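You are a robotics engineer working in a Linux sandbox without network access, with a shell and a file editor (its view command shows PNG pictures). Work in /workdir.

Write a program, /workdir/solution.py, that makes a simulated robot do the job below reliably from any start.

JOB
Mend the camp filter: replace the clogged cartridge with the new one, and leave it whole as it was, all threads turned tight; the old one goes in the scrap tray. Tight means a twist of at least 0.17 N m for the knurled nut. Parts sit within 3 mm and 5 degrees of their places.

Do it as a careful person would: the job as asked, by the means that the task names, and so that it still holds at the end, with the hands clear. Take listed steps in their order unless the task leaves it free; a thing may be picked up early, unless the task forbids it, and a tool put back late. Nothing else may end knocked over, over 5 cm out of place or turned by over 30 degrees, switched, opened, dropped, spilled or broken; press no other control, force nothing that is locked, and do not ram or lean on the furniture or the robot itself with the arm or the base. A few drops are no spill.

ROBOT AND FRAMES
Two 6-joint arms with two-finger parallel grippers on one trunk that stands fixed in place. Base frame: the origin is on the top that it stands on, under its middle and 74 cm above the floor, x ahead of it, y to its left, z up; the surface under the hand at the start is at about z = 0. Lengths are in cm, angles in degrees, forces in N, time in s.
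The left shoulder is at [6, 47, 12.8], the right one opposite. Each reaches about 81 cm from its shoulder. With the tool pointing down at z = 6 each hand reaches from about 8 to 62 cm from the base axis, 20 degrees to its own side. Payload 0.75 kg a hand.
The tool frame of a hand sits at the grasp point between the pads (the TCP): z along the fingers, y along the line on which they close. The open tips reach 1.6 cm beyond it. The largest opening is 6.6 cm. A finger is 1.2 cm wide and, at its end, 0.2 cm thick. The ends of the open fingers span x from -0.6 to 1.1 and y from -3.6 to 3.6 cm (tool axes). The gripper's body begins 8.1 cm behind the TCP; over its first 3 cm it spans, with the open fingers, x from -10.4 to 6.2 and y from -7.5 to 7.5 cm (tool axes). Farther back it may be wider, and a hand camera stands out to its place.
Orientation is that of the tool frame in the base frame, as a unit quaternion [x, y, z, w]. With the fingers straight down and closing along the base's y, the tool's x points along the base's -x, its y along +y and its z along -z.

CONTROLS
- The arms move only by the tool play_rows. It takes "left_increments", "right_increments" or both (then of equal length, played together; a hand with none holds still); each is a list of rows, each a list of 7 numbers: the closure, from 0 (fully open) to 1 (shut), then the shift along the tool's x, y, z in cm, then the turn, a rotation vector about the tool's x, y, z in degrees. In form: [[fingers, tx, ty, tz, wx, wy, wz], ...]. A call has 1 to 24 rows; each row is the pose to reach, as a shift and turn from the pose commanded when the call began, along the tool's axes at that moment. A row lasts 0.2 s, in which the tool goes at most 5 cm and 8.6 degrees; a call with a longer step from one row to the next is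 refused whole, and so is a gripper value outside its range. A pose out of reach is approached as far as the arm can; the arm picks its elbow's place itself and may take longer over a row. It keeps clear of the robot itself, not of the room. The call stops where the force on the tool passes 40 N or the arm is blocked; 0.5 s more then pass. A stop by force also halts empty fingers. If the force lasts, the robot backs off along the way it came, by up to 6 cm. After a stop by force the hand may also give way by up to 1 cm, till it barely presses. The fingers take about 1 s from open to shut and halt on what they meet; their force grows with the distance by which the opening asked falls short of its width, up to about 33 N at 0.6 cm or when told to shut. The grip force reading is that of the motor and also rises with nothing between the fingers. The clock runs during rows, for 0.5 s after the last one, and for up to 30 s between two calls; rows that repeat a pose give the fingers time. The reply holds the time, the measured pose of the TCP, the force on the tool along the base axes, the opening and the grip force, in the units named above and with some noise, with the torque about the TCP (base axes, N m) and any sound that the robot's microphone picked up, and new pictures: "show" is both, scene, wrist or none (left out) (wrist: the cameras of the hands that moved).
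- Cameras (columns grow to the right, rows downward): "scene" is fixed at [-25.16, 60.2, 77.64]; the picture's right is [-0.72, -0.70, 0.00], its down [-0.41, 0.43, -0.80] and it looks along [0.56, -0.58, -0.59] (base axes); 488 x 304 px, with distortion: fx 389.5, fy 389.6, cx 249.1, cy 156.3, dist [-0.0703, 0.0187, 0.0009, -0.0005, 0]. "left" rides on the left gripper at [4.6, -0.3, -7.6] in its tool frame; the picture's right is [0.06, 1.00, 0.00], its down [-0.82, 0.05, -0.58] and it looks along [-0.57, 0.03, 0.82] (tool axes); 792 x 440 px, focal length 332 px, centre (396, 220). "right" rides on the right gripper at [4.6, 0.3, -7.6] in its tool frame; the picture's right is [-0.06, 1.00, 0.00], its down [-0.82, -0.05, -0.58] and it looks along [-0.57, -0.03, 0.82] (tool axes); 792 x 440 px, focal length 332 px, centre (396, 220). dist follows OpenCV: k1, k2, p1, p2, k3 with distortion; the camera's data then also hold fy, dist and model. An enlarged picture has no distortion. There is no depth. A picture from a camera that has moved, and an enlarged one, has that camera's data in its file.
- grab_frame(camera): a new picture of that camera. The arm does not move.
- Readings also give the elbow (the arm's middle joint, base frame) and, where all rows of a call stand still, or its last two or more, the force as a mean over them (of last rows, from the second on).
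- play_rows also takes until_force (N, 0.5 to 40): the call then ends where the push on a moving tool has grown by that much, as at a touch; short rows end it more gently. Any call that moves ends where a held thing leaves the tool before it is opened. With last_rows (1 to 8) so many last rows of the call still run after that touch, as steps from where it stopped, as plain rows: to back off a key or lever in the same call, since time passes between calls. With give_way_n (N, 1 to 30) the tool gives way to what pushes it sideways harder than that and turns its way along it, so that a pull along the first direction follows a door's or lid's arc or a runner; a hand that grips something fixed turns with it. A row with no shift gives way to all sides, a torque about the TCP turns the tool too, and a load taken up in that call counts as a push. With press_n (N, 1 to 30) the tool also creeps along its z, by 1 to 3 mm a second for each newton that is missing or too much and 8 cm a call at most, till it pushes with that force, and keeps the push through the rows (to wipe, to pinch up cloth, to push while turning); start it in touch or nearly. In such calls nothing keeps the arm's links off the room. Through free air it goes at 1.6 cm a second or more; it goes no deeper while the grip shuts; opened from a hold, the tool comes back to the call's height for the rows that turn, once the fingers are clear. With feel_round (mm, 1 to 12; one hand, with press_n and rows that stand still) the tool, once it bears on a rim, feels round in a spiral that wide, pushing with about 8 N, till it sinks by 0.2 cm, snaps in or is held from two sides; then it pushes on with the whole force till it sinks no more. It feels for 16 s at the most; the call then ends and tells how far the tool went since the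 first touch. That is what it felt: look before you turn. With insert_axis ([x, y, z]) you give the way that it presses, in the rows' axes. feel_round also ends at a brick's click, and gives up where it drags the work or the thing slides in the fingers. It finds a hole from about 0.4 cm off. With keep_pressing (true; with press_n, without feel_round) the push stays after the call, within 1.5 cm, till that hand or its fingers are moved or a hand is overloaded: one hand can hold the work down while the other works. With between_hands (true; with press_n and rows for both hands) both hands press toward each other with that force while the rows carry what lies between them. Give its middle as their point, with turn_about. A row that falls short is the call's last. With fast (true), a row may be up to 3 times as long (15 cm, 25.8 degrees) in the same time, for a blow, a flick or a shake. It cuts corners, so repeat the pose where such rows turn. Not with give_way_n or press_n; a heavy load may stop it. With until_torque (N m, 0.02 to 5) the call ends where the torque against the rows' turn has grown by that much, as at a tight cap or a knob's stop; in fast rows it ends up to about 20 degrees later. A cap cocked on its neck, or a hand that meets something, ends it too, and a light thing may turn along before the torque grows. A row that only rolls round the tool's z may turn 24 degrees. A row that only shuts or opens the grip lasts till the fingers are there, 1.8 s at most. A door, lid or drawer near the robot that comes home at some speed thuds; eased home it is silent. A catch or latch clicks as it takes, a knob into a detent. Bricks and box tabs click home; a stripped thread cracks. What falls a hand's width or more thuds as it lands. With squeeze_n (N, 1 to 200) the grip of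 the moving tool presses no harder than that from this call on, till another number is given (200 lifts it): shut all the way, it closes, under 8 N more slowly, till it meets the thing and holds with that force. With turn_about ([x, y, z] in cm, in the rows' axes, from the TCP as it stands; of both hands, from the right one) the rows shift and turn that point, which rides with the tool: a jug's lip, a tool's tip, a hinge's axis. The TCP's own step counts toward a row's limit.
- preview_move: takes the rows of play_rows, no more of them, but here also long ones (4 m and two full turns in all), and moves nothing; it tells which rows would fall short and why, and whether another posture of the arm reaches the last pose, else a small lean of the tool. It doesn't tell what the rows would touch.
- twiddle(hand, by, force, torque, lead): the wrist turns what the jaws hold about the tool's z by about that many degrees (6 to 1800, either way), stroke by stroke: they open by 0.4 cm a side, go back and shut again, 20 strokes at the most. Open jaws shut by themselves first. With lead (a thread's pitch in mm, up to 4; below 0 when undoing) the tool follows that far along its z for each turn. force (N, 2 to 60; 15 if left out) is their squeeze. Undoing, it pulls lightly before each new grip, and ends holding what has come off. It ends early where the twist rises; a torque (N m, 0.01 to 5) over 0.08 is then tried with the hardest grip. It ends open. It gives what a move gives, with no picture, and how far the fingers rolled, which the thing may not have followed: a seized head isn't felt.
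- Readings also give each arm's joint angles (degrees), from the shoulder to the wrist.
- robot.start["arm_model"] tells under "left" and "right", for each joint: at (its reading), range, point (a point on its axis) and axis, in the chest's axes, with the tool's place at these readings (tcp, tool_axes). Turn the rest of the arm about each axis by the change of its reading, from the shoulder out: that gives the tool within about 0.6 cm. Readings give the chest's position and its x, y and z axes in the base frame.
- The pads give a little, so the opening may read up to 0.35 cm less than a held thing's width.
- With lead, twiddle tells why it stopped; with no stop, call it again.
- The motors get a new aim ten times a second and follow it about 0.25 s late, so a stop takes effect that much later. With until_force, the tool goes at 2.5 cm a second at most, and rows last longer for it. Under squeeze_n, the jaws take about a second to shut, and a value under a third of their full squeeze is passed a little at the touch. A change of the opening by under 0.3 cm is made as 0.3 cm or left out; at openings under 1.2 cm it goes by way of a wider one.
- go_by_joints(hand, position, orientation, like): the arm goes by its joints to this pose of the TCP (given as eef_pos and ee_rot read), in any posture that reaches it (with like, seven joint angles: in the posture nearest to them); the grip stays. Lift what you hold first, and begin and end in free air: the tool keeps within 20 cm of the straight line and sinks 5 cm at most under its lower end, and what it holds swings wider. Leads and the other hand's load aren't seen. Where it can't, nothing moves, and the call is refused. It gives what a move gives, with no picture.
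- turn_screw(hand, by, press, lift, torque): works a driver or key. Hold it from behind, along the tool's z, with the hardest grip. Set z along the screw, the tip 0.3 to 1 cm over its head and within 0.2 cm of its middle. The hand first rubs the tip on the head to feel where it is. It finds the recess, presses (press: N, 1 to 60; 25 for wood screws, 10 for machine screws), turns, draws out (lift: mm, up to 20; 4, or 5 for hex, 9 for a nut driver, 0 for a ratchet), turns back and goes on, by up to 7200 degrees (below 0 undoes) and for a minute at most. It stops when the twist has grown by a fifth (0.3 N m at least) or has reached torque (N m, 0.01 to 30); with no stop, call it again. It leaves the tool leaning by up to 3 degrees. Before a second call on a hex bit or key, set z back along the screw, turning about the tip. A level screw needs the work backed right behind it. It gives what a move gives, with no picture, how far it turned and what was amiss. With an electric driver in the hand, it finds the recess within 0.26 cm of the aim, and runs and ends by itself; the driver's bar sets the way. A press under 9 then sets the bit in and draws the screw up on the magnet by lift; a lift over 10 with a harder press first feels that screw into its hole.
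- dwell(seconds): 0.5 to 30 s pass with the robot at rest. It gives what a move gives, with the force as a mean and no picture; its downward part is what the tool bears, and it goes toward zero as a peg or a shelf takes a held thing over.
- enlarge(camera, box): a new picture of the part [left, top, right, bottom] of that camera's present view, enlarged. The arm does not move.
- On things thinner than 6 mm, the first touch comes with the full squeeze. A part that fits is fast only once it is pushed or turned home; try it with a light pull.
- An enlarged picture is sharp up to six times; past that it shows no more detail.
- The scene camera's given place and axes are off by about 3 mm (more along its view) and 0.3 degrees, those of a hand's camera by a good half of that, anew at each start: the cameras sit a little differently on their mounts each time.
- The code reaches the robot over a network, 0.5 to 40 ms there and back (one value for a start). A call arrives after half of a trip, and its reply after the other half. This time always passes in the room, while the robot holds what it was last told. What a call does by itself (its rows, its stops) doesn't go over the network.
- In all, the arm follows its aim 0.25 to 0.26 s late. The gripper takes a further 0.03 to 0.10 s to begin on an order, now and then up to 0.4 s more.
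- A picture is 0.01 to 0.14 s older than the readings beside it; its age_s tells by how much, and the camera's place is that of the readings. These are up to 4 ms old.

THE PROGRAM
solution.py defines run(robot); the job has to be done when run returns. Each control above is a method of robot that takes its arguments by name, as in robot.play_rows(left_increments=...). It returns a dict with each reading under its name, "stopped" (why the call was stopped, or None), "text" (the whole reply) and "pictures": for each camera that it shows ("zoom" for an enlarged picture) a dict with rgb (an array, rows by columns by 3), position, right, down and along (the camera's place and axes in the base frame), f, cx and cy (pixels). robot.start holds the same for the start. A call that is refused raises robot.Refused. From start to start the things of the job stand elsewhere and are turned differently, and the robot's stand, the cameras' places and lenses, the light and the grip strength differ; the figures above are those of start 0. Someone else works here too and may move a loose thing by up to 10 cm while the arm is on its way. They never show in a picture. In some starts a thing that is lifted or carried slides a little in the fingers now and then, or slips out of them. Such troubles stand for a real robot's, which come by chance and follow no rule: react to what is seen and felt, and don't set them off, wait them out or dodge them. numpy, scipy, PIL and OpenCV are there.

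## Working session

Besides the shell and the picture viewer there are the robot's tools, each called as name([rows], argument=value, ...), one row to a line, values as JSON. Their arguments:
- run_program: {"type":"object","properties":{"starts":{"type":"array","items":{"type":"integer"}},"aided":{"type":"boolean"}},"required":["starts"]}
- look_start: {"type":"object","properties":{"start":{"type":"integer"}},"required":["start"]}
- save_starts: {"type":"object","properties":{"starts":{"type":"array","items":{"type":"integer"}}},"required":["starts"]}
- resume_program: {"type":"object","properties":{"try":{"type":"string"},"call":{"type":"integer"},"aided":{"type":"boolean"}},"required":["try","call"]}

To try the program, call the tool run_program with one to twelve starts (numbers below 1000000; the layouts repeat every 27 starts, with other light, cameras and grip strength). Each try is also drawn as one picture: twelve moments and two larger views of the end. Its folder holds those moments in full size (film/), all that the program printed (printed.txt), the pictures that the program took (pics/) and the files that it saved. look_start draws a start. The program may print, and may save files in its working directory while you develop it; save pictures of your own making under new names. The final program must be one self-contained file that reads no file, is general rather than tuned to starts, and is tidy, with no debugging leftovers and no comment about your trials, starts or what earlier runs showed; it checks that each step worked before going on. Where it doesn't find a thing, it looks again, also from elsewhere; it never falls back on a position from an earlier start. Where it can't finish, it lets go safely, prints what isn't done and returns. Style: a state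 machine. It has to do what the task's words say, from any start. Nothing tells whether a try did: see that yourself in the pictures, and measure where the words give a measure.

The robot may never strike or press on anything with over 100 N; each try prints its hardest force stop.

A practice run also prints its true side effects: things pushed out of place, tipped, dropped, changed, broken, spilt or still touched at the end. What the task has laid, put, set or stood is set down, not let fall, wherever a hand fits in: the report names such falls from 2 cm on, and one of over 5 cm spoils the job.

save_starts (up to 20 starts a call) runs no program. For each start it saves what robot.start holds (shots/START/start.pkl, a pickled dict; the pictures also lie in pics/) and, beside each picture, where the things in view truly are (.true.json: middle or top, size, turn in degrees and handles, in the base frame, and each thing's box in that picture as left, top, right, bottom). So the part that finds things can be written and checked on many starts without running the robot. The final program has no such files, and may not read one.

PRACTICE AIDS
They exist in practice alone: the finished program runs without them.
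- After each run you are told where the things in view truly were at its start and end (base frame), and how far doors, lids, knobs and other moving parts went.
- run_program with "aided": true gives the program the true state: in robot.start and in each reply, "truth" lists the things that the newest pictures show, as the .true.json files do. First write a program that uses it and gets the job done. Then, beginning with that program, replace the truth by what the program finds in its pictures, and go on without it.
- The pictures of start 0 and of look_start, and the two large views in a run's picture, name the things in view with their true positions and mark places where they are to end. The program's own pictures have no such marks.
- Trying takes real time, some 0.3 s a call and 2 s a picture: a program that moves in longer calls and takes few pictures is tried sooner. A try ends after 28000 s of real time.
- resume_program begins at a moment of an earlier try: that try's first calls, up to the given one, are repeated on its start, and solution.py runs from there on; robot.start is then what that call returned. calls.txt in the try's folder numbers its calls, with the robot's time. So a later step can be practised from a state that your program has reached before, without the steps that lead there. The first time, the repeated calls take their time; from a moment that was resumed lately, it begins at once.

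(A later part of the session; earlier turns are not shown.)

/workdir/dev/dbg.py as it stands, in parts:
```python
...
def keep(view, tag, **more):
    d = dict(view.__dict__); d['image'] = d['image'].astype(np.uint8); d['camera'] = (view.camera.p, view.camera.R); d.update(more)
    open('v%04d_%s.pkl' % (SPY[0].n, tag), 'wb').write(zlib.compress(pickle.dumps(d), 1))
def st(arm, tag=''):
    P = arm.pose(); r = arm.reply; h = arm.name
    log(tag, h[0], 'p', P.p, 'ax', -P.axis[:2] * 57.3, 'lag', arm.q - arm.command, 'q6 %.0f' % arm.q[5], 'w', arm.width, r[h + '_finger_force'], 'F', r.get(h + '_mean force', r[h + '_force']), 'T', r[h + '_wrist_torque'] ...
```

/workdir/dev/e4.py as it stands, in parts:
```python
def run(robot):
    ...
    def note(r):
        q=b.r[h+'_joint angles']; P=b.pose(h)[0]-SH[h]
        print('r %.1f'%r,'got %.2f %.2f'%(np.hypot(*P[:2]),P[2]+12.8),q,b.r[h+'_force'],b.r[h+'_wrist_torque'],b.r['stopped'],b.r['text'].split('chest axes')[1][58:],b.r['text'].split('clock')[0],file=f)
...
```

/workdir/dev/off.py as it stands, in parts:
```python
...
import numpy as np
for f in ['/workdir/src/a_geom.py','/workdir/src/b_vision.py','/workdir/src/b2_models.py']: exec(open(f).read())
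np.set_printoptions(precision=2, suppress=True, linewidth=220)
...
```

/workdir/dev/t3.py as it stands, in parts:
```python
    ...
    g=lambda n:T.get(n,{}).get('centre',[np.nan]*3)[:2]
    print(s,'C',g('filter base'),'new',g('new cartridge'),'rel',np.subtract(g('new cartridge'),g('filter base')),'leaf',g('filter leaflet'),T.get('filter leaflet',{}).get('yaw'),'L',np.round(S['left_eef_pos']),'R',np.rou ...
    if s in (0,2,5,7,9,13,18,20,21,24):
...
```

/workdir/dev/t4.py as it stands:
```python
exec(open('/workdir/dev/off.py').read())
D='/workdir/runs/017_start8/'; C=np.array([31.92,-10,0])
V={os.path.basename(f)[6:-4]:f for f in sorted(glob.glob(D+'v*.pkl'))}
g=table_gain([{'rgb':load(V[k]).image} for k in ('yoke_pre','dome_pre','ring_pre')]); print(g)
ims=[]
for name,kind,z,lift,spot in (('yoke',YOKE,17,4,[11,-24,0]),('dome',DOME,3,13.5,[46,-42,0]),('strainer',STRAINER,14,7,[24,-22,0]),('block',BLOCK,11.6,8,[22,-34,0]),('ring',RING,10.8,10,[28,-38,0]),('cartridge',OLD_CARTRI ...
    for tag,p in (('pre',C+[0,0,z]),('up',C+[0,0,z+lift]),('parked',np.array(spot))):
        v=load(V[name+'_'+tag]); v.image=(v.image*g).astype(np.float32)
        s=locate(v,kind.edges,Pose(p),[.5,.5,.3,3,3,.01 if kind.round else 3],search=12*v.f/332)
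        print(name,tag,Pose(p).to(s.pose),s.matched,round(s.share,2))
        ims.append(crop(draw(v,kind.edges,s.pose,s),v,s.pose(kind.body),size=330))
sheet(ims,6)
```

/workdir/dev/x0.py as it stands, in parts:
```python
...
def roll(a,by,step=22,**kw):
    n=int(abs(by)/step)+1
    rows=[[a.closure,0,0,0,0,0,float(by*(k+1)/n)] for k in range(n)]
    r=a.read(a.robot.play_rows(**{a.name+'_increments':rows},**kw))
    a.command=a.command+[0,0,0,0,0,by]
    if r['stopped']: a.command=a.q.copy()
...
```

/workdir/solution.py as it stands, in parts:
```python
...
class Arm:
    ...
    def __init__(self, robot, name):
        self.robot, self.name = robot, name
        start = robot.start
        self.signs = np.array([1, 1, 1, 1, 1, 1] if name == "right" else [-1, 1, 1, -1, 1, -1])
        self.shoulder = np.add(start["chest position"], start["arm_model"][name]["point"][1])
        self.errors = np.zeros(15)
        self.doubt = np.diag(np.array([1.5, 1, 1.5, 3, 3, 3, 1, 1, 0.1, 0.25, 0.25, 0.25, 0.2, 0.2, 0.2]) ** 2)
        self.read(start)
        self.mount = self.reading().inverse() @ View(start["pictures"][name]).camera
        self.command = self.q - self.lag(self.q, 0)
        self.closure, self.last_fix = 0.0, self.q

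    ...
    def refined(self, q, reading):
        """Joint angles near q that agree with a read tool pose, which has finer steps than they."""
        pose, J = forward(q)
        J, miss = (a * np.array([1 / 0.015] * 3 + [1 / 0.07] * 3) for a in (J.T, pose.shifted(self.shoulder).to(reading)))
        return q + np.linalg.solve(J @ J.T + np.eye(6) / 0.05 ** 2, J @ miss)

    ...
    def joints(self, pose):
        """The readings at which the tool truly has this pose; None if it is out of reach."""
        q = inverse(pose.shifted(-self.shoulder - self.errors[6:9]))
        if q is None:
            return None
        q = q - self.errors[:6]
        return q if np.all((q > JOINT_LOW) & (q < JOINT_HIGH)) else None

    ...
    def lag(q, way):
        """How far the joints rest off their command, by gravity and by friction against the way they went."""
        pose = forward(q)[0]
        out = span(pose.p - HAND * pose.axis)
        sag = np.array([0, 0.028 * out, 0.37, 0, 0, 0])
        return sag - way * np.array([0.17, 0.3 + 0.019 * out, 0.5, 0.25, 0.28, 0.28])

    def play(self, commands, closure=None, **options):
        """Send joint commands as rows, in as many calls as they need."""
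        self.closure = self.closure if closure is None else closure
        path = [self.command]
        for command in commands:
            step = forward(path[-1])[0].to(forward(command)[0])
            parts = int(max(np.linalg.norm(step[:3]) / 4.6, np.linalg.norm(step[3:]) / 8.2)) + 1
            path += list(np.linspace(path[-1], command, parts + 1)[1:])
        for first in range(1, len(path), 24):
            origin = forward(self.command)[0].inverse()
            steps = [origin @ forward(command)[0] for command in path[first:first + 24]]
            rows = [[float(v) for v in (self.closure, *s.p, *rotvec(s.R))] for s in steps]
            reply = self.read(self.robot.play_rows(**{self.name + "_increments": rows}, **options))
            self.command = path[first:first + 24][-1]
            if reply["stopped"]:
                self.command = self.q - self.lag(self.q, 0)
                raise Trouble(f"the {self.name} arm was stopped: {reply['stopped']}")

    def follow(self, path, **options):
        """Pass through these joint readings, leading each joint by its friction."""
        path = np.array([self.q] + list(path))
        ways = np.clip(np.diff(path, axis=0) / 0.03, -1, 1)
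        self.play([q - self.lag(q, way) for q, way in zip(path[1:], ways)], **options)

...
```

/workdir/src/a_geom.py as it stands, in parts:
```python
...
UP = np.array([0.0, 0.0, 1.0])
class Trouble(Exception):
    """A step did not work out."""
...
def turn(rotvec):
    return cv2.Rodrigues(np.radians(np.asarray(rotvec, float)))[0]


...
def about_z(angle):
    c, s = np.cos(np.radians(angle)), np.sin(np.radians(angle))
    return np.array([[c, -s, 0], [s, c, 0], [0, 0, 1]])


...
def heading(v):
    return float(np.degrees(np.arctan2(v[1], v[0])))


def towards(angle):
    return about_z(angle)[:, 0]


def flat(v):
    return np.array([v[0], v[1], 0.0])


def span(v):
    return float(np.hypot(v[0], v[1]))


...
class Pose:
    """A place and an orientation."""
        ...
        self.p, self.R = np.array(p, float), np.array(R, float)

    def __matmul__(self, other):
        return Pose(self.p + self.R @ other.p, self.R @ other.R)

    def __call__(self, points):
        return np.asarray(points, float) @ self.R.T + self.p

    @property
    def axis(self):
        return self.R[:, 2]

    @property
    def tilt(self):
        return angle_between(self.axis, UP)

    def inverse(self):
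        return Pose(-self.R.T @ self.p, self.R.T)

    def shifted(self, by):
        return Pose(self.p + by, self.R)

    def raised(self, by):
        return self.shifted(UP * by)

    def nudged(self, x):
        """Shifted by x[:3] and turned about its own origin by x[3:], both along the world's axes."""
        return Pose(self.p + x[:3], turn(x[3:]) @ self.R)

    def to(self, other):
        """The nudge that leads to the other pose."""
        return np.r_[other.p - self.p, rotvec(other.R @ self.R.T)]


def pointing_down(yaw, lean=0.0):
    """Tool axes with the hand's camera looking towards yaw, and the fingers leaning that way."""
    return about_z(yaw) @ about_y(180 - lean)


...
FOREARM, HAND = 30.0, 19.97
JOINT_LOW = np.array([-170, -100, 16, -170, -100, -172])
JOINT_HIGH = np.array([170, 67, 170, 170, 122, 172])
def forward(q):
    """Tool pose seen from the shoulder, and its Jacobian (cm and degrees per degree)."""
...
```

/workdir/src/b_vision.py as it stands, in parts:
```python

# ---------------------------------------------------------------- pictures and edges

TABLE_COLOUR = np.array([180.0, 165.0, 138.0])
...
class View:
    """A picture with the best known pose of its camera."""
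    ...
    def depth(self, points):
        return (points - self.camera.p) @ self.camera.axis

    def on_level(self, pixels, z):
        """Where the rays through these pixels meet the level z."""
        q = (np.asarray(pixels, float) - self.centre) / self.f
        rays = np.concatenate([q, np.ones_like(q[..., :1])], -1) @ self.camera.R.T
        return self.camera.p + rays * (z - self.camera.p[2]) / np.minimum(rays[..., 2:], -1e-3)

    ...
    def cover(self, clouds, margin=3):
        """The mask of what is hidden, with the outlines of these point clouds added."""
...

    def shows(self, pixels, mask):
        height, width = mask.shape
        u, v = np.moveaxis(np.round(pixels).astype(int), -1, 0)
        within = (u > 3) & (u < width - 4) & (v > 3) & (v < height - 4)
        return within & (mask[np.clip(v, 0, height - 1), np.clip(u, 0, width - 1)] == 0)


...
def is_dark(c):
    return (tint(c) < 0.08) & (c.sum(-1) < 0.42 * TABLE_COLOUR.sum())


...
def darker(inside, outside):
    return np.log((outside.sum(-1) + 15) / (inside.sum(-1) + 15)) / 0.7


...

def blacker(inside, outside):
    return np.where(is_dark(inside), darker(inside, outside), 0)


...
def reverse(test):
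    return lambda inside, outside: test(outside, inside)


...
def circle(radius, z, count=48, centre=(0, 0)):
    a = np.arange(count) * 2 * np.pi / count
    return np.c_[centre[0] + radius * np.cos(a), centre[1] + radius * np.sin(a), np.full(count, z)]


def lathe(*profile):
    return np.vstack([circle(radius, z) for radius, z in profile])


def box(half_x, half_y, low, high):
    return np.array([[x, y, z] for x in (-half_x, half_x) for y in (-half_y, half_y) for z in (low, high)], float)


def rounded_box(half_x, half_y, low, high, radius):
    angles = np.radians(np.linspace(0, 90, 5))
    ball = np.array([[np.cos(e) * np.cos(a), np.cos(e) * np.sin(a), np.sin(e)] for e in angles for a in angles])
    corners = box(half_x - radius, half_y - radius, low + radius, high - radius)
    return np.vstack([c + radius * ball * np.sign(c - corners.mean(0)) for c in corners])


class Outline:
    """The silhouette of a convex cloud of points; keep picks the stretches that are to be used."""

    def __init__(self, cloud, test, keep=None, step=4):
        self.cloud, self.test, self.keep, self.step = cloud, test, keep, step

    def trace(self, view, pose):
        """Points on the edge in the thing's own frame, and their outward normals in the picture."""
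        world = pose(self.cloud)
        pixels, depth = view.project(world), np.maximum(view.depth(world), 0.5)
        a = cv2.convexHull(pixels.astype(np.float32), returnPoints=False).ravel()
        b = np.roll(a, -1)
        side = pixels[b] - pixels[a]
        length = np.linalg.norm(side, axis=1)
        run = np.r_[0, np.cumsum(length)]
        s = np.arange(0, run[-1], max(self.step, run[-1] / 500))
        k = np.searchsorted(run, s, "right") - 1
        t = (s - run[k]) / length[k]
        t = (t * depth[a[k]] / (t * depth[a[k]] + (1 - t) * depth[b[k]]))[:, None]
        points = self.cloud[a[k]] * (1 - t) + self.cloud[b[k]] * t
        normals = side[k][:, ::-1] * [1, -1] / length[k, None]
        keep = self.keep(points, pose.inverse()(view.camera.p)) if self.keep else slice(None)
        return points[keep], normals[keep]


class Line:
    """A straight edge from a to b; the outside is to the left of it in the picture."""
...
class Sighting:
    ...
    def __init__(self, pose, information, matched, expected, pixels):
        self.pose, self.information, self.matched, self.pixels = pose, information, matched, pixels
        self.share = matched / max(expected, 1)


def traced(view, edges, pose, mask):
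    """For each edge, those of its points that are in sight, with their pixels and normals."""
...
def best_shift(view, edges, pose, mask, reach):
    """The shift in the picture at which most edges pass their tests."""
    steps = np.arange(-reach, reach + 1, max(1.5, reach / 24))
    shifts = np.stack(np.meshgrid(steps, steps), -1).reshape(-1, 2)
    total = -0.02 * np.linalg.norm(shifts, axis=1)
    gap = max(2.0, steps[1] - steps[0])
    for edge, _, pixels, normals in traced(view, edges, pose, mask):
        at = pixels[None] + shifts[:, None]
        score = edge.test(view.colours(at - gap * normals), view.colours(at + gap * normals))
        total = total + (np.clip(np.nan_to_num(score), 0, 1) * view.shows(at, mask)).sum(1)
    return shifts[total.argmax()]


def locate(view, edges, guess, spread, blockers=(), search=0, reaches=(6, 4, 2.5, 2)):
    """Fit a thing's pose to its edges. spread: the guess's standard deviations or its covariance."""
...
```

View /workdir/pics/m.png

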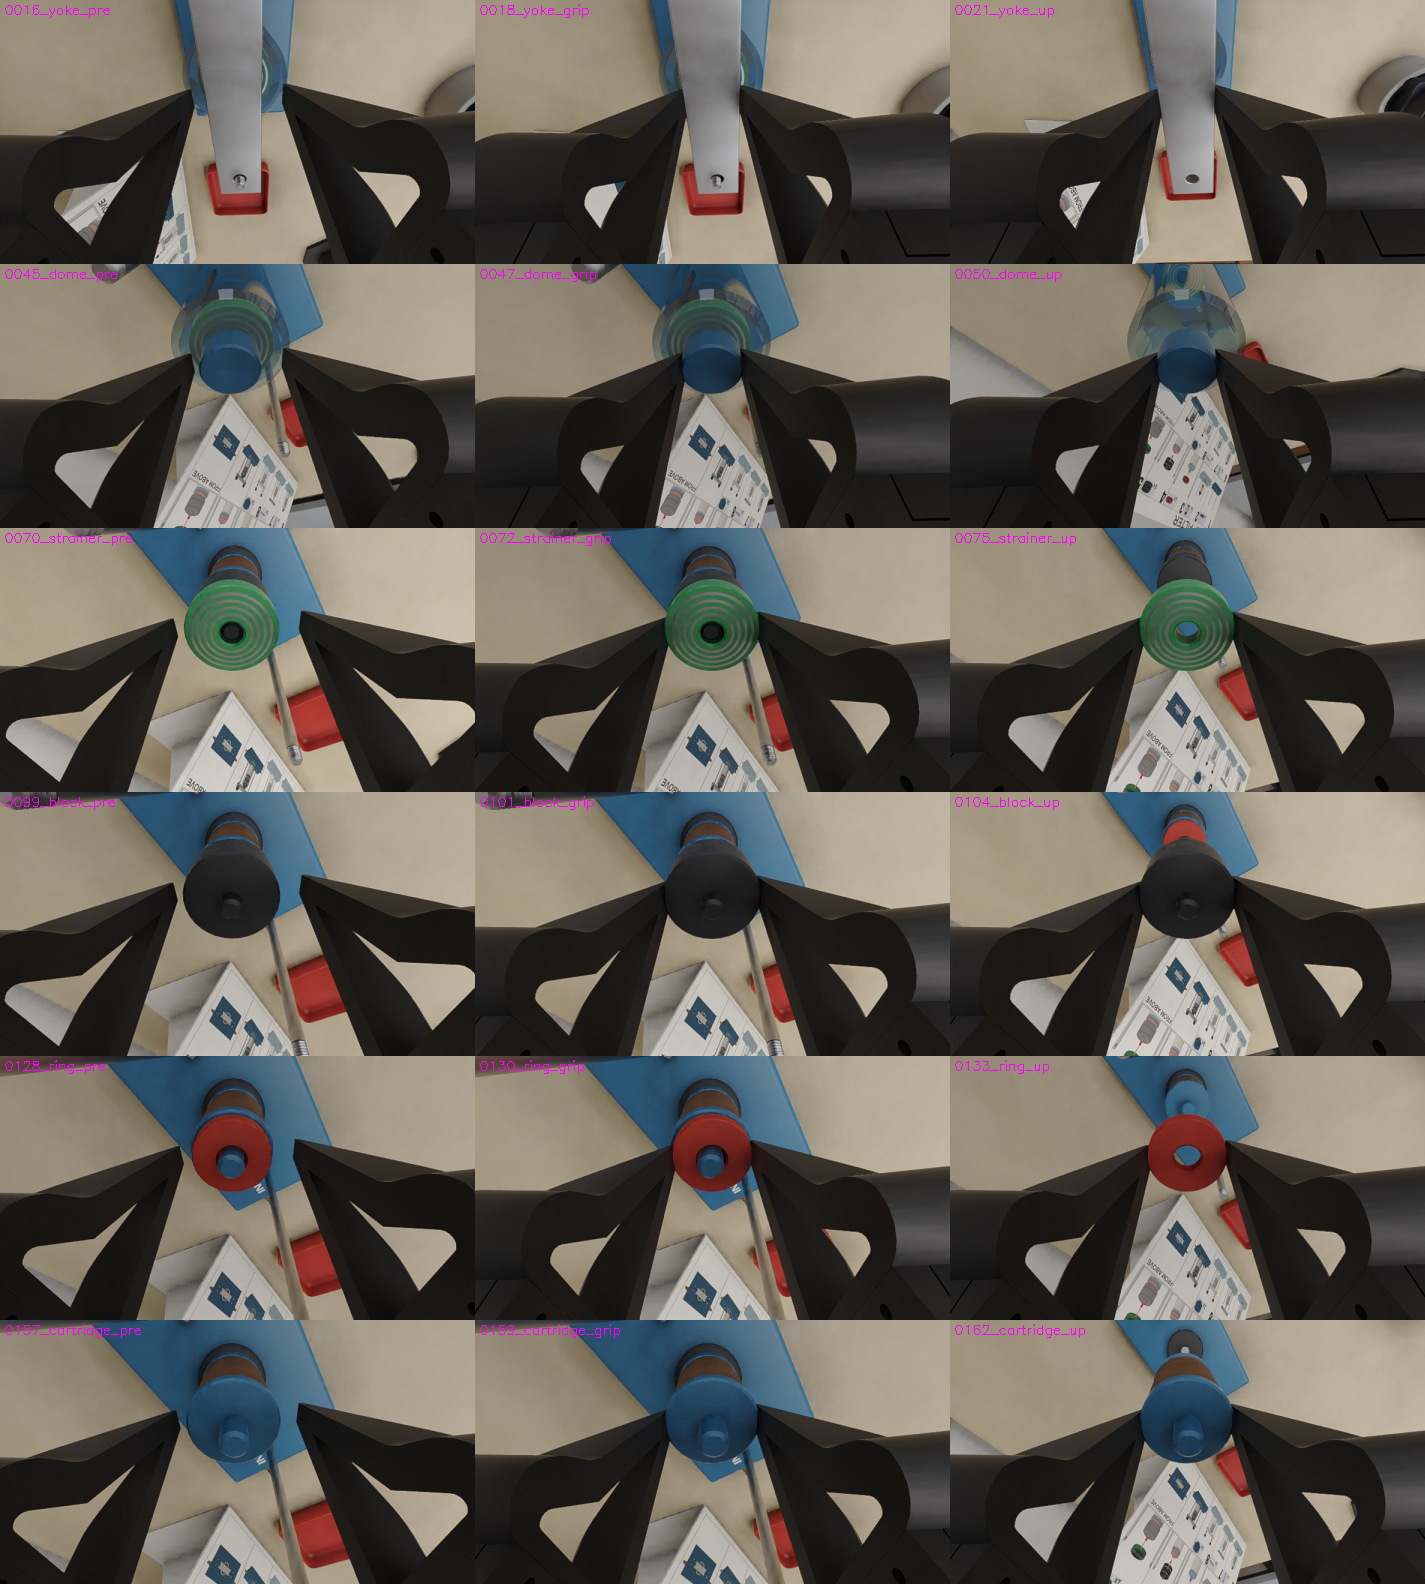

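```bash
cd /workdir; sed -i 's#s = np.arange(0, run\[-1\], max(self.step, run\[-1\] / 500))#s = np.arange(0, run[-1] - 1e-3, max(self.step, run[-1] / 500))#' src/b_vision.py; python3 dev/t4.py
```

```text
[1.15 1.14 1.11]
yoke pre [ 0.1  -0.29  0.   -0.33  0.11  0.14] 206 0.87
yoke up [-0.01 -0.41 -0.18 -0.15  0.1   0.16] 190 0.98
yoke parked [-0.07 -0.   -0.03 -0.37 -0.02  0.14] 196 0.99
dome pre [ 0.16 -0.42 -0.24 -1.32  0.2  -0.  ] 137 0.61
dome up [-0.04 -0.04 -0.16 -0.08 -0.52  0.  ] 112 0.62
dome parked [ 0.4   0.39  0.43  1.54  0.47 -0.  ] 52 0.11
strainer pre [ 0.11 -0.16 -0.07  0.42 -0.38  0.  ] 159 0.98
strainer up [-0.14 -0.05 -0.07 -0.07 -1.76 -0.  ] 113 0.89
strainer parked [-0.33 -0.06  0.04 -6.19  3.57 -0.  ] 219 0.72
block pre [ 0.1  -0.13 -0.13 -0.54  0.63 -0.  ] 130 0.76
block up [-0.12 -0.02 -0.21 -1.15 -0.52  0.  ] 74 0.57
block parked [-0.17 -0.18  0.2   0.14  0.12 -0.  ] 214 0.66
ring pre [ 0.1  -0.17 -0.05  0.62 -0.24  0.  ] 136 0.99
ring up [-0.17 -0.14 -0.08  0.76 -1.38  0.  ] 105 1.0
ring parked [-0.21 -0.27  0.22  1.22 -0.55  0.  ] 268 1.0
cartridge pre [ 0.16 -0.2  -0.07 -0.59 -1.76  0.  ] 185 0.73
cartridge up [ 0.09 -0.11 -0.07 -0.04 -2.87  0.  ] 149 0.72
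cartridge parked [ 0.13 -0.31  0.14  0.99 -0.54  0.  ] 404 0.85
```

View /workdir/pics/m.png

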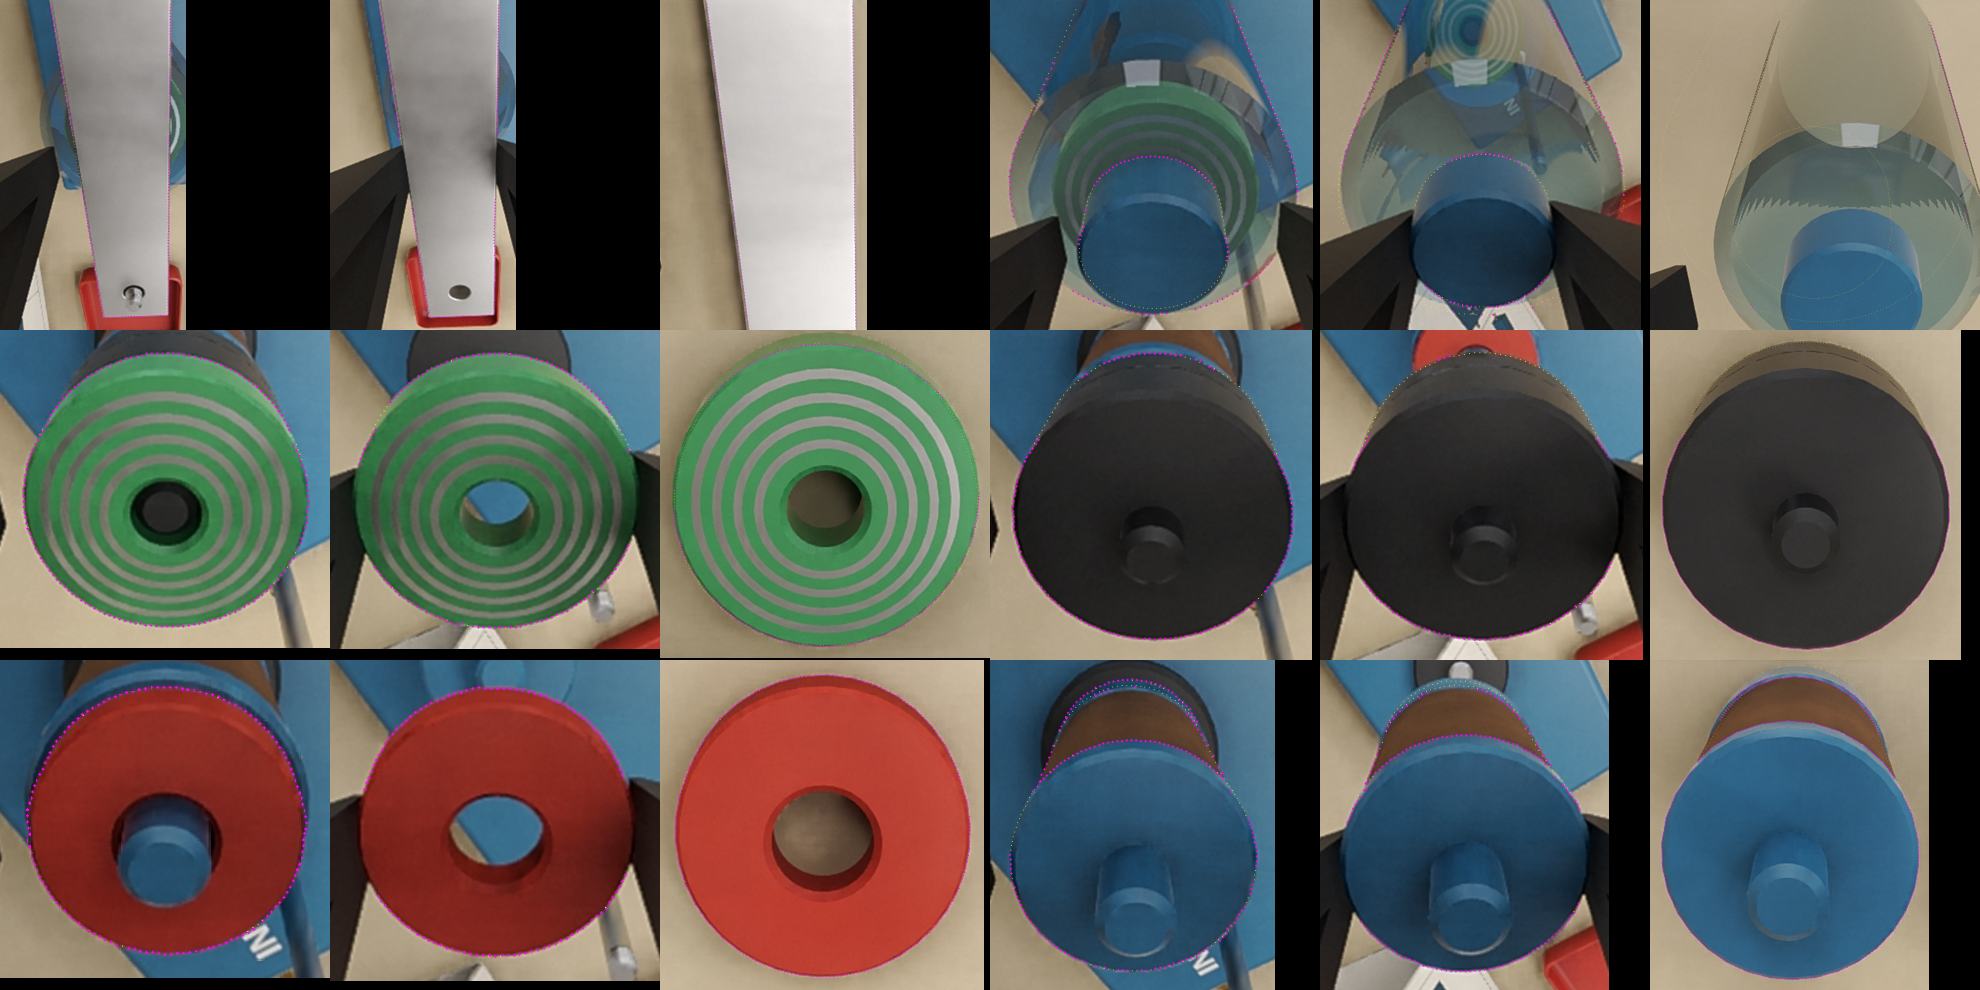

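```bash
cd /workdir; python3 - <<'E'
s=open('src/b_vision.py').read()
s=s.replace('''def blacker(inside, outside):
    return np.where(is_dark(inside), darker(inside, outside), 0)
''','''def blacker(inside, outside):
    return np.where(inside.sum(-1) < 0.65 * TABLE_COLOUR.sum(), 1.5 * darker(inside, outside), 0)
''')
s=s.replace('''    """The silhouette of a convex cloud of points; keep picks the stretches that are to be used."""

    def __init__(self, cloud, test, keep=None, step=4):
        self.cloud, self.test, self.keep, self.step = cloud, test, keep, step
''','''    """The silhouette of a convex cloud of points.

    keep picks the stretches that are to be used; under so many pixels a cm (detail) it is left out.
    """

    def __init__(self, cloud, test, keep=None, step=3, detail=0):
        self.cloud, self.test, self.keep, self.step, self.detail = cloud, test, keep, step, detail

    def shifted(self, by):
        return Outline(self.cloud + by, self.test, self.keep, self.step, self.detail)
''')
s=s.replace('''        keep = self.keep(points, pose.inverse()(view.camera.p)) if self.keep else slice(None)
''','''        keep = np.full(len(points), view.f > self.detail * depth.mean())
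        if self.keep:
            keep &= self.keep(points, pose.inverse()(view.camera.p))
''')
s=s.replace('''    def shows(self, pixels, mask):''','''    def patches(self, test, z, blockers=()):
        """The patches of one colour, laid on the level z: (pose along the long side, area, length) of each."""
        mask = test(cv2.GaussianBlur(self.image, (0, 0), 1)) & (self.cover(blockers) == 0)
        mask = cv2.morphologyEx(mask.astype(np.uint8), cv2.MORPH_CLOSE, np.ones((5, 5), np.uint8))
        mask = cv2.morphologyEx(mask, cv2.MORPH_OPEN, np.ones((3, 3), np.uint8))
        for contour in cv2.findContours(mask, cv2.RETR_EXTERNAL, cv2.CHAIN_APPROX_SIMPLE)[0]:
            rim = cv2.convexHull(self.on_level(contour[:, 0], z)[:, :2].astype(np.float32))
            middle, (length, width), angle = cv2.minAreaRect(rim)
            pose = Pose([*middle, 0], about_z(angle + 90 * (width > length)))
            if span(pose.p - self.camera.p) < 2.5 * (self.camera.p[2] - z):
                yield pose, cv2.contourArea(rim), max(length, width)

    def shows(self, pixels, mask):''')
s=s.replace('''        self.pose, self.information, self.matched, self.pixels = pose, information, matched, pixels
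        self.share = matched / max(expected, 1)
''','''        self.pose, self.information, self.matched, self.pixels = pose, information, matched, pixels
        self.share = matched / max(expected, 1)
        self.sure = matched >= 20 and self.share > 0.45
''')
s=s.replace('''    for edge, _, pixels, normals in traced(view, edges, pose, mask):
        at = pixels[None] + shifts[:, None]
''','''    for edge, _, pixels, normals in traced(view, edges, pose, mask):
        pixels, normals = pixels[::2], normals[::2]
        at = pixels[None] + shifts[:, None]
''').replace("total = -0.02 * np.linalg.norm(shifts, axis=1)","total = -0.01 * np.linalg.norm(shifts, axis=1)")
open('src/b_vision.py','w').write(s)
s=open('src/a_geom.py').read()
s=s.replace('''    def inverse(self):
        return Pose(-self.R.T''','''    @property
    def yaw(self):
        return heading(self.R[:, 0])

    def inverse(self):
        return Pose(-self.R.T''')
s=s.replace('''def pointing_down(yaw, lean=0.0):''','''def upright(point, yaw=0.0):
    return Pose(point, about_z(yaw))


def pointing_down(yaw, lean=0.0):''')
s=s.replace("JOINT_LOW = np.array([-170, -100, 16,","JOINT_LOW = np.array([-170, -100, 28,")
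open('src/a_geom.py','w').write(s)
E
cat > src/b2_models.py <<'E'
# ---------------------------------------------------------------- the things: origin under the middle, x along the length

class Kind:
    """The shape and looks of a thing, and how it is gripped.

    patch: the colour, height and area of what shows of it from above.
    tips: how high above its underside the fingertips hold it; lean: the hand's lean then.
    """

    def __init__(self, body, edges, patch, width=0.0, tips=0.0, squeeze=0, lean=0.0, pad=0.25, is_round=True):
        self.body, self.edges, self.patch, self.is_round = body, edges, patch, is_round
        self.width, self.tips, self.squeeze, self.lean, self.pad = width, tips, squeeze, lean, pad
        self.height, self.radius = body[:, 2].max(), np.hypot(body[:, 0], body[:, 1]).max()
        self.opening = min(width + 1.5, FULL_OPENING)

    def grasp(self, lean=None):
        """The hand's pose, seen from the thing."""
        R = pointing_down(0, self.lean if lean is None else lean)
        return Pose(UP * self.tips - R @ [self.pad, 0, FINGERTIP], R)


def disc(radius, low, high, bevel=0.1):
    return lathe((radius - bevel, low), (radius, low + bevel), (radius, high - bevel), (radius - bevel, high))


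def facing(points, eye):
    """Which points of a round part lie on the side that is turned to the eye."""
    return points[:, :2] @ eye[:2] > (points[:, :2] ** 2).sum(1)


def between(low, high):
    return lambda points, eye: (points[:, 2] > low) & (points[:, 2] < high)


FULL_OPENING, FINGERTIP = 6.6, 1.58
ROD_OFFSET, ROD_TOP, TRAY_FLOOR = 5.2, 18.7, 0.4

NUT_HOLE = Outline(circle(0.33, 1.62), darker, step=1.5, detail=20)
NUT = Kind(np.vstack([disc(1.2, 0.5, 1.7), circle(0.65, 0)]),
           [Outline(disc(1.16, 0.55, 1.7, 0.06), bluer, step=2), NUT_HOLE],
           (is_blue, 1.5, 4.5), width=2.3, tips=0.35, squeeze=20, pad=0.0)
YOKE = Kind(box(6.6, 1.3, 0, 1), [Outline(box(6.56, 1.26, 1, 1), greyer)],
            (is_grey, 1.0, 34), width=2.6, tips=0.25, squeeze=16, is_round=False)
DOME = Kind(np.vstack([disc(2.95, 0, 12.6), circle(1.4, 14)]),
            [Outline(disc(1.4, 12.6, 14), bluer, step=2), Outline(disc(2.95, 0, 12.6, 0.05), dimmer, step=4)],
            (is_blue, 13.6, 7), width=2.8, tips=12.9, squeeze=24, lean=10)
STRAINER = Kind(disc(2.2, 0, 1),
                [Outline(disc(2.2, 0, 1), greener), Outline(circle(1.93, 1), reverse(greener), detail=24)],
                (is_green, 0.9, 15), width=4.4, tips=0.3, squeeze=12)
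BLOCK = Kind(np.vstack([disc(2.2, 0, 2.4), circle(0.5, 3.2)]), [Outline(disc(2.2, 0, 2.4), blacker)],
             (is_dark, 2.0, 16), width=4.4, tips=1.0, squeeze=14)
RING = Kind(disc(1.9, 0, 0.8), [Outline(disc(1.9, 0, 0.8), redder)],
            (is_red, 0.7, 11), width=3.8, tips=0.2, squeeze=7)
CARTRIDGE = Kind(np.vstack([disc(2.1, 0, 7.0), circle(0.6, 8.6)]),
                 [Outline(disc(2.1, 6.3, 7.0), bluer), Outline(circle(2.07, 0.7), reverse(bluer), facing),
                  Outline(lathe((2.05, 0.7), (2.05, 6.3)), differs, between(1.1, 5.5))],
                 (is_blue, 7.0, 14), width=4.2, tips=5.7, squeeze=14)
TRAY = Kind(box(6.5, 5.5, 0, 2.5), [Outline(rounded_box(6.5, 5.5, 0, 2.5, 0.8), redder)],
            (is_red, 2.0, 143), is_round=False)
BASE = Kind(box(11.6, 6, 0, 3), [Outline(rounded_box(9.52, 6, 0, 2.85, 0.56), bluer, between(1.4, 3), step=2)],
            (is_blue, 2.4, 230), is_round=False)
ROD_EDGES = [Outline(lathe((0.3, 3.5), (0.3, ROD_TOP)) + [x, 0, 0], differs, between(5, 18.2), step=4)
             for x in (-ROD_OFFSET, ROD_OFFSET)]
FRAME = box(6.6, 3, 0, 19.7)

FINGER = np.array([[-1.289, 0.313, -1.5], [-0.13, -0.02, FINGERTIP], [0.748, -0.018, FINGERTIP],
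                   [0.795, 0.393, FINGERTIP], [1.394, 1.813, -1.5]])


def finger_corners(opening, side):
    return (FINGER + [0, opening / 2, 0]) * [1, side, 1]


def finger_edges(opening):
    edges = []
    for side in (-1, 1):
        corners = finger_corners(opening, side)
        for a, b in ((0, 1), (1, 2), (3, 4)):
            a, b = (corners[a], corners[b])[::side]
            edges.append(Line(a + 0.15 * (b - a), b + 0.15 * (a - b), darker))
    return edges


def finger_clouds(opening):
    """Convex pieces that hide what the fingers hide from the hand's camera."""
    clouds = []
    for side in (-1, 1):
        c = finger_corners(opening, side)
        root, knuckle = c[1] + 2.6 * (c[0] - c[1]), c[3] + 1.5 * (c[4] - c[3])
        wide = np.array([0, 14.0 * side, 0])
        clouds += [np.vstack([c, root, knuckle]), np.vstack([root, knuckle, root + wide, knuckle + wide])]
    return clouds


def hand_cloud(opening):
    """Points on the outside of the hand: fingers, rail, camera, motor housing and wrist."""
    half = opening / 2
    slabs = ((-0.2, 0.8, half + 0.4, FINGERTIP), (-1.3, 1.4, half + 1.8, -1.5), (-2.6, 2.9, half + 2.7, -4.5),
             (-2, 2, 7.5, -7.4), (2, 6.2, 1, -7.4), (-12, -4, 2.4, -10), (-12, 6.2, 3, -14), (-4, 4, 4, -20))
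    return np.array([[x, y, z] for back, front, side, z in slabs
                     for x in np.linspace(back, front, 4) for y in np.linspace(-side, side, 5)])
E
cat > src/c_arm.py <<'E'


# ---------------------------------------------------------------- what the readings are off by, and where the filter is

class Belief:
    """A Kalman filter that every picture of the fingers or of the filter refines.

    For each arm it holds six joint offsets and the camera's shift and turn on its mount;
    last come the filter's x, y and yaw.
    """

    def __init__(self):
        arm = [1.5, 1, 1.5, 3, 3, 3, 0.25, 0.25, 0.25, 0.2, 0.2, 0.2]
        self.state = np.zeros(27)
        self.doubt = np.diag(np.square(arm + arm + [0, 0, 0]))

    def filter(self, state=None):
        x, y, yaw = (self.state if state is None else state)[24:]
        return upright([x, y, 0], yaw)

    def loosen(self, first, spread):
        k = first + np.arange(len(spread))
        self.doubt[k, k] += np.square(spread)

    def filter_moved(self, shift, spin, to=None):
        self.loosen(24, [shift, shift, spin])
        if to is not None:
            self.state[24:] = *to.p[:2], to.yaw

    def learn(self, view, edges, seems, blockers=(), search=0):
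        """Fit the edges of a known thing; seems(state) is where it would seem to be. Tells whether that worked."""
        expected = seems(self.state)
        H = np.array([expected.to(seems(self.state + 0.01 * e)) / 0.01 for e in np.eye(27)]).T
        spread = H @ self.doubt @ H.T + np.diag([0.01] * 3 + [0.03] * 3) ** 2
        sight = locate(view, edges, expected, spread, blockers, search, (10, 6, 4, 2.5, 2))
        change = expected.to(sight.pose)
        if not sight.sure or change @ np.linalg.solve(spread, change) > 40:
            return False
        gain = self.doubt @ H.T @ np.linalg.inv(spread)
        remaining = np.linalg.inv(np.linalg.inv(spread) + sight.information)
        self.state = self.state + gain @ change
        self.doubt = self.doubt - gain @ (spread - remaining) @ gain.T
        return True


# ---------------------------------------------------------------- one arm

SAFE_LEVEL = 21.0


class Arm:
    """An arm with its hand and camera. q holds the joint readings; poses are true ones."""

    def __init__(self, robot, name, belief):
        self.robot, self.name, self.belief = robot, name, belief
        start = robot.start
        self.first = 0 if name == "right" else 12
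        self.signs = np.array([1, 1, 1, 1, 1, 1] if name == "right" else [-1, 1, 1, -1, 1, -1])
        self.shoulder = np.add(start["chest position"], start["arm_model"][name]["point"][1])
        self.read(start)
        reading = forward(self.q)[0].shifted(self.shoulder)
        self.mount = reading.inverse() @ View(start["pictures"][name]).camera
        self.command = self.q - self.lag(self.q, 0)
        self.closure, self.gain, self.last_fix = 0.0, 1.0, self.q

    # readings and poses

    def read(self, reply):
        q = np.delete(reply[self.name + "_joint angles"], 2) * self.signs
        rotation = Rotation.from_quat(reply[self.name + "_ee_rot"]).as_matrix()
        self.q = self.refined(q, Pose(reply[self.name + "_eef_pos"], rotation))
        self.width = reply[self.name + "_width"]
        self.twist = float(np.dot(reply[self.name + "_wrist_torque"], -rotation[:, 2]))
        return reply

    def refined(self, q, reading):
        """Joint angles near q that agree with a read tool pose, which has finer steps than they."""
        pose, J = forward(q)
        weights = np.array([1 / 0.015] * 3 + [1 / 0.07] * 3)
        J, miss = J.T * weights, pose.shifted(self.shoulder).to(reading) * weights
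        return q + np.linalg.solve(J @ J.T + np.eye(6) / 0.05 ** 2, J @ miss)

    def errors(self, state=None):
        return (self.belief.state if state is None else state)[self.first:self.first + 12]

    def pose(self, q=None, state=None):
        return forward((self.q if q is None else q) + self.errors(state)[:6])[0].shifted(self.shoulder)

    def camera(self, q=None, state=None):
        return self.pose(q, state) @ self.mount.nudged(self.errors(state)[6:])

    def joints(self, pose):
        """The readings at which the tool truly has this pose; None if it is out of reach."""
        q = inverse(pose.shifted(-self.shoulder))
        if q is None:
            return None
        q = q - self.errors()[:6]
        return q if np.all((q > JOINT_LOW) & (q < JOINT_HIGH)) else None

    def reach(self, pose):
        """The readings for this pose, with the hand leaning outwards as far as it must to get there."""
        sideways = towards(self.bearing(pose.p) + 90)
        for lean in np.arange(0, 50, 0.5):
            q = self.joints(Pose(pose.p, turn(-lean * sideways) @ pose.R))
            if q is not None:
                return q
        raise Trouble(f"the {self.name} arm cannot reach {np.round(pose.p)}")

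    def bearing(self, point):
        return heading(point - self.shoulder)

    def distance(self, point):
        return span(point - self.shoulder)

    def out(self, bearing, distance, z, lean=0.0):
        return Pose(flat(self.shoulder) + distance * towards(bearing) + z * UP, pointing_down(bearing, lean))

    # pictures

    def look(self):
        view = View(self.robot.grab_frame(camera=self.name)["pictures"][self.name], self.gain)
        self.q = view.q = self.refined(self.q, view.camera @ self.mount.inverse())
        view.camera = self.camera()
        view.hidden = view.cover([self.pose()(cloud) for cloud in finger_clouds(self.width)])
        return view

    def learn_from_fingers(self, view):
        hand, mount = self.pose(), self.mount.nudged(self.errors()[6:])
        hidden, view.hidden = view.hidden, 0 * view.hidden
        self.belief.learn(view, finger_edges(self.width),
                          lambda state: hand @ mount @ self.mount.nudged(self.errors(state)[6:]).inverse(), search=24)
        view.camera, view.hidden = self.camera(), hidden

    def learn_from_filter(self, view, edges, blockers, search):
        moved = min(np.abs(self.q - self.last_fix)[:5].max() / 30, 1) + 0.05
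        self.belief.loosen(self.first, [0.08 * np.sqrt(moved)] * 6)
        self.last_fix = self.q
        worked = self.belief.learn(
            view, edges, lambda state: view.camera @ self.camera(state=state).inverse() @ self.belief.filter(state),
            blockers, search)
        view.camera = self.camera()
        return worked

    # motion

    @staticmethod
    def lag(q, way):
        """How far the joints rest off their command, by gravity and by friction against the way they went."""
        pose = forward(q)[0]
        out = span(pose.p - HAND * pose.axis)
        sag = np.array([0, 0.028 * out, 0.37, 0, 0, 0])
        return sag - way * np.array([0.17, 0.3 + 0.019 * out, 0.5, 0.25, 0.28, 0.28])

    def send(self, steps, command, **options):
        """One call of rows. Tells why it was stopped, if it was."""
        rows = [[float(v) for v in (self.closure, *step)] for step in steps]
        stopped = self.read(self.robot.play_rows(**{self.name + "_increments": rows}, **options))["stopped"]
        self.command = self.q.copy() if stopped else command
        return stopped

    def play(self, commands, **options):
        """Send joint commands as rows, in as many calls as they need."""
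        path = [self.command]
        for command in commands:
            step = forward(path[-1])[0].to(forward(command)[0])
            parts = int(max(np.linalg.norm(step[:3]) / 4.6, np.linalg.norm(step[3:]) / 8.2)) + 1
            path += list(np.linspace(path[-1], command, parts + 1)[1:])
        for first in range(1, len(path), 24):
            origin, batch = forward(self.command)[0].inverse(), path[first:first + 24]
            steps = [Pose().to(origin @ forward(command)[0]) for command in batch]
            stopped = self.send(steps, batch[-1], **options)
            if stopped:
                raise Trouble(f"the {self.name} arm was stopped: {stopped}")

    def follow(self, path):
        """Pass through these joint readings, leading each joint by its friction."""
        path = np.array([self.q] + list(path))
        ways = np.clip(np.diff(path, axis=0) / 0.03, -1, 1)
        self.play([q - self.lag(q, way) for q, way in zip(path[1:], ways)])

    @staticmethod
    def shares(count):
        """Even steps from 0 to 1, the last one short."""
        count = int(count) + 2
        return np.r_[np.arange(1, count) / (count - 0.7), 1]

    def move(self, goal, speed=2.5):
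        """Go straight to a pose, at so many cm a row."""
        start = self.pose()
        step = start.to(goal)
        rows = max(np.linalg.norm(step[:3]) / speed, np.linalg.norm(step[3:]) / 6)
        self.follow([self.reach(start.nudged(step * share)) for share in self.shares(rows)])

    def sweep(self, goal):
        """Swing to a pose joint by joint, never lower than the two ends."""
        start, end = self.pose(), self.reach(goal)
        path = []
        for share in self.shares(max(np.linalg.norm(goal.p - start.p) / 3.2, np.abs(end - self.q).max() / 7)):
            pose = self.pose(self.q + share * (end - self.q))
            path.append(self.reach(pose.raised(start.p[2] + share * (goal.p[2] - start.p[2]) - pose.p[2])))
        self.follow(path)

    def rise(self, hang=FINGERTIP):
        """Go straight up till what hangs so far under the TCP is above the filter."""
        pose = self.pose()
        if pose.p[2] < SAFE_LEVEL + hang - 0.4:
            self.move(pose.raised(SAFE_LEVEL + hang - pose.p[2]))

    def travel(self, goal, hang=FINGERTIP):
        """Go up, across and down to a pose."""
        over = goal.raised(max(SAFE_LEVEL + hang - goal.p[2], 0))
        self.rise(hang)
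        self.sweep(over)
        if over.p[2] > goal.p[2]:
            self.move(goal)

    def rest(self):
        self.travel(self.out(0, 24, 32))

    def trim(self, goal, point=(0, 0, 0), after=np.zeros(6)):
        """Bring a point of the tool over its goal, and the yaw right, with the light wrist joints alone.

        after: a change of the joints that is still to come.
        """
        for _ in range(3):
            q = self.q + after
            pose, J = forward(q + self.errors()[:6])
            arm = pose.R @ np.asarray(point, float)
            miss = np.r_[(goal(point) - self.pose(q)(point))[:2], self.pose(q).to(goal)[5]]
            if span(miss) < 0.025 and abs(miss[2]) < 0.4:
                break
            shift = J[:3, 3:] + np.radians(np.cross(J[3:, 3:].T, arm)).T
            wrist = np.linalg.solve(np.vstack([shift[:2], J[5, 3:]]), miss)
            self.follow([self.q + np.r_[0, 0, 0, np.clip(wrist, -2, 2)]] * 2)

    def settle(self, goal, point=(0, 0, 0), after=np.zeros(6)):
        """Get to a pose close by as exactly as the joints allow."""
        for _ in range(3):
            miss = self.pose(self.q + after).to(goal)
            if np.linalg.norm(miss[:3]) < 0.1 and np.linalg.norm(miss[3:]) < 0.6:
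                break
            self.follow([self.reach(goal) - after] * 2)
        self.trim(goal, point, after)

    def dip(self, depth):
        """The turn of the shoulder joint that lowers the tool so far."""
        return np.array([0, np.degrees(depth / self.distance(self.pose().p)), 0, 0, 0, 0])

    def nod(self, depth):
        """Lower or raise the tool by the shoulder joint alone; tells how far it really went."""
        height, dip = self.pose().p[2], self.dip(depth)
        self.follow([self.q + dip * share for share in self.shares(abs(depth) / 0.25)])
        return height - self.pose().p[2]

    def relax(self):
        self.follow([self.q] * 2)

    def roll(self, by, speed=22, **options):
        """Turn the hand about its own axis. Tells why it was stopped, if it was."""
        count = int(abs(by) / speed) + 1
        steps = [[0, 0, 0, 0, 0, by * (k + 1) / count] for k in range(count)]
        return self.send(steps, self.command + [0, 0, 0, 0, 0, by], **options)

    def open(self, opening=FULL_OPENING):
        self.closure = float(np.clip(1 - opening / FULL_OPENING, 0, 1))
        self.play([self.command])

    def shut(self, squeeze):
        self.closure = 1.0
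        self.play([self.command], squeeze_n=squeeze)

    def take_command(self):
        """Make the command a known one, in free air."""
        command = self.q - self.lag(self.q, 0)
        pose = forward(command)[0].shifted(self.shoulder)
        self.read(self.robot.go_by_joints(hand=self.name, position=pose.p.tolist(),
                                          orientation=Rotation.from_matrix(pose.R).as_quat().tolist()))
        self.command = command
E
grep -n "closure\|def grip" src_old/c_arm.py | head; sed -n 1,12p runs/016_start8/log.txt | cut -c1-220; grep -n "T \[" runs/015_start8/log.txt | head -30 | cut -c1-260
```

```text
51:        self.closure, self.last_fix = 0.0, self.q
149:    def play(self, commands, closure=None, **options):
151:        self.closure = self.closure if closure is None else closure
160:            rows = [[float(v) for v in (self.closure, *s.p, *rotvec(s.R))] for s in steps]
185:    def grip(self, opening, force=None):
[3 4s] right (60, 1.0) (106, 0.76) [-1.04  0.88 -1.09 -0.93  2.5   0.91  0.    0.01  0.02 -0.16  0.1   0.07  0.05  0.12  0.13]
[5 6s] right (59, 0.9833333333333333) (107, 0.78) [-0.9   0.9  -1.22 -0.93  2.61  0.83  0.01  0.   -0.01 -0.16  0.1   0.07  0.04  0.11  0.13]
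[7 10s] right (60, 1.0) (94, 0.72) [-0.98  0.84 -1.1  -0.66  2.48  0.56  0.02 -0.01  0.03 -0.18  0.11  0.05  0.12  0.3   0.18]
[9 12s] right None (94, 0.63) [-0.97  0.88 -0.94 -0.66  2.45  0.58  0.03  0.01  0.02 -0.18  0.11  0.05  0.11  0.3   0.18]
[11 14s] right None (156, 0.66) [-0.94  0.69 -1.03 -0.73  2.44  0.6   0.06  0.05  0.06 -0.19  0.11  0.05  0.11  0.33  0.17]
[18 21s] hole [ 32.03 -15.43  19.62] 18 in hand [0.11 0.05 0.38] | true [([32.0, -4.8, 18.8], 0, -90.0), ([32.0, -15.2, 18.8], 0, -90.0)] [([32.0, -10.0, 9.4], 0, -90.0)]
[20 22s] hole [ 32.02 -15.35  19.62] 30 in hand [ 0.12 -0.1   0.35] | true [([32.0, -4.8, 18.8], 0, -90.0), ([32.0, -15.2, 18.8], 0, -90.0)] [([32.0, -10.0, 9.4], 0, -90.0)]
[22 24s] hole [ 32.15 -15.35  19.62] 36 in hand [-0.16 -0.07  0.3 ] | true [([32.0, -4.8, 18.8], 0, -90.0), ([32.0, -15.2, 18.8], 0, -90.0)] [([32.0, -10.0, 9.4], 0, -90.0)]
[24 26s] hole [ 32.13 -15.48  19.62] 27 in hand [-0.08  0.11  0.3 ] | true [([32.0, -4.8, 18.8], 0, -90.0), ([32.0, -15.2, 18.8], 0, -90.0)] [([32.0, -10.0, 9.4], 0, -90.0)]
[24 26s] bias [-0.07  0.06  0.  ]
[25 26s] hole [ 32.12 -15.51  19.62] 27 in hand [-0.08  0.11  0.29] | true [([32.0, -4.8, 18.8], 0, -90.0), ([32.0, -15.2, 18.8], 0, -90.0)] [([32.0, -10.0, 9.4], 0, -90.0)]
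[27 28s] settled 1 [ 0.09 -0.1   0.15  0.05 -0.01 -0.11]
```

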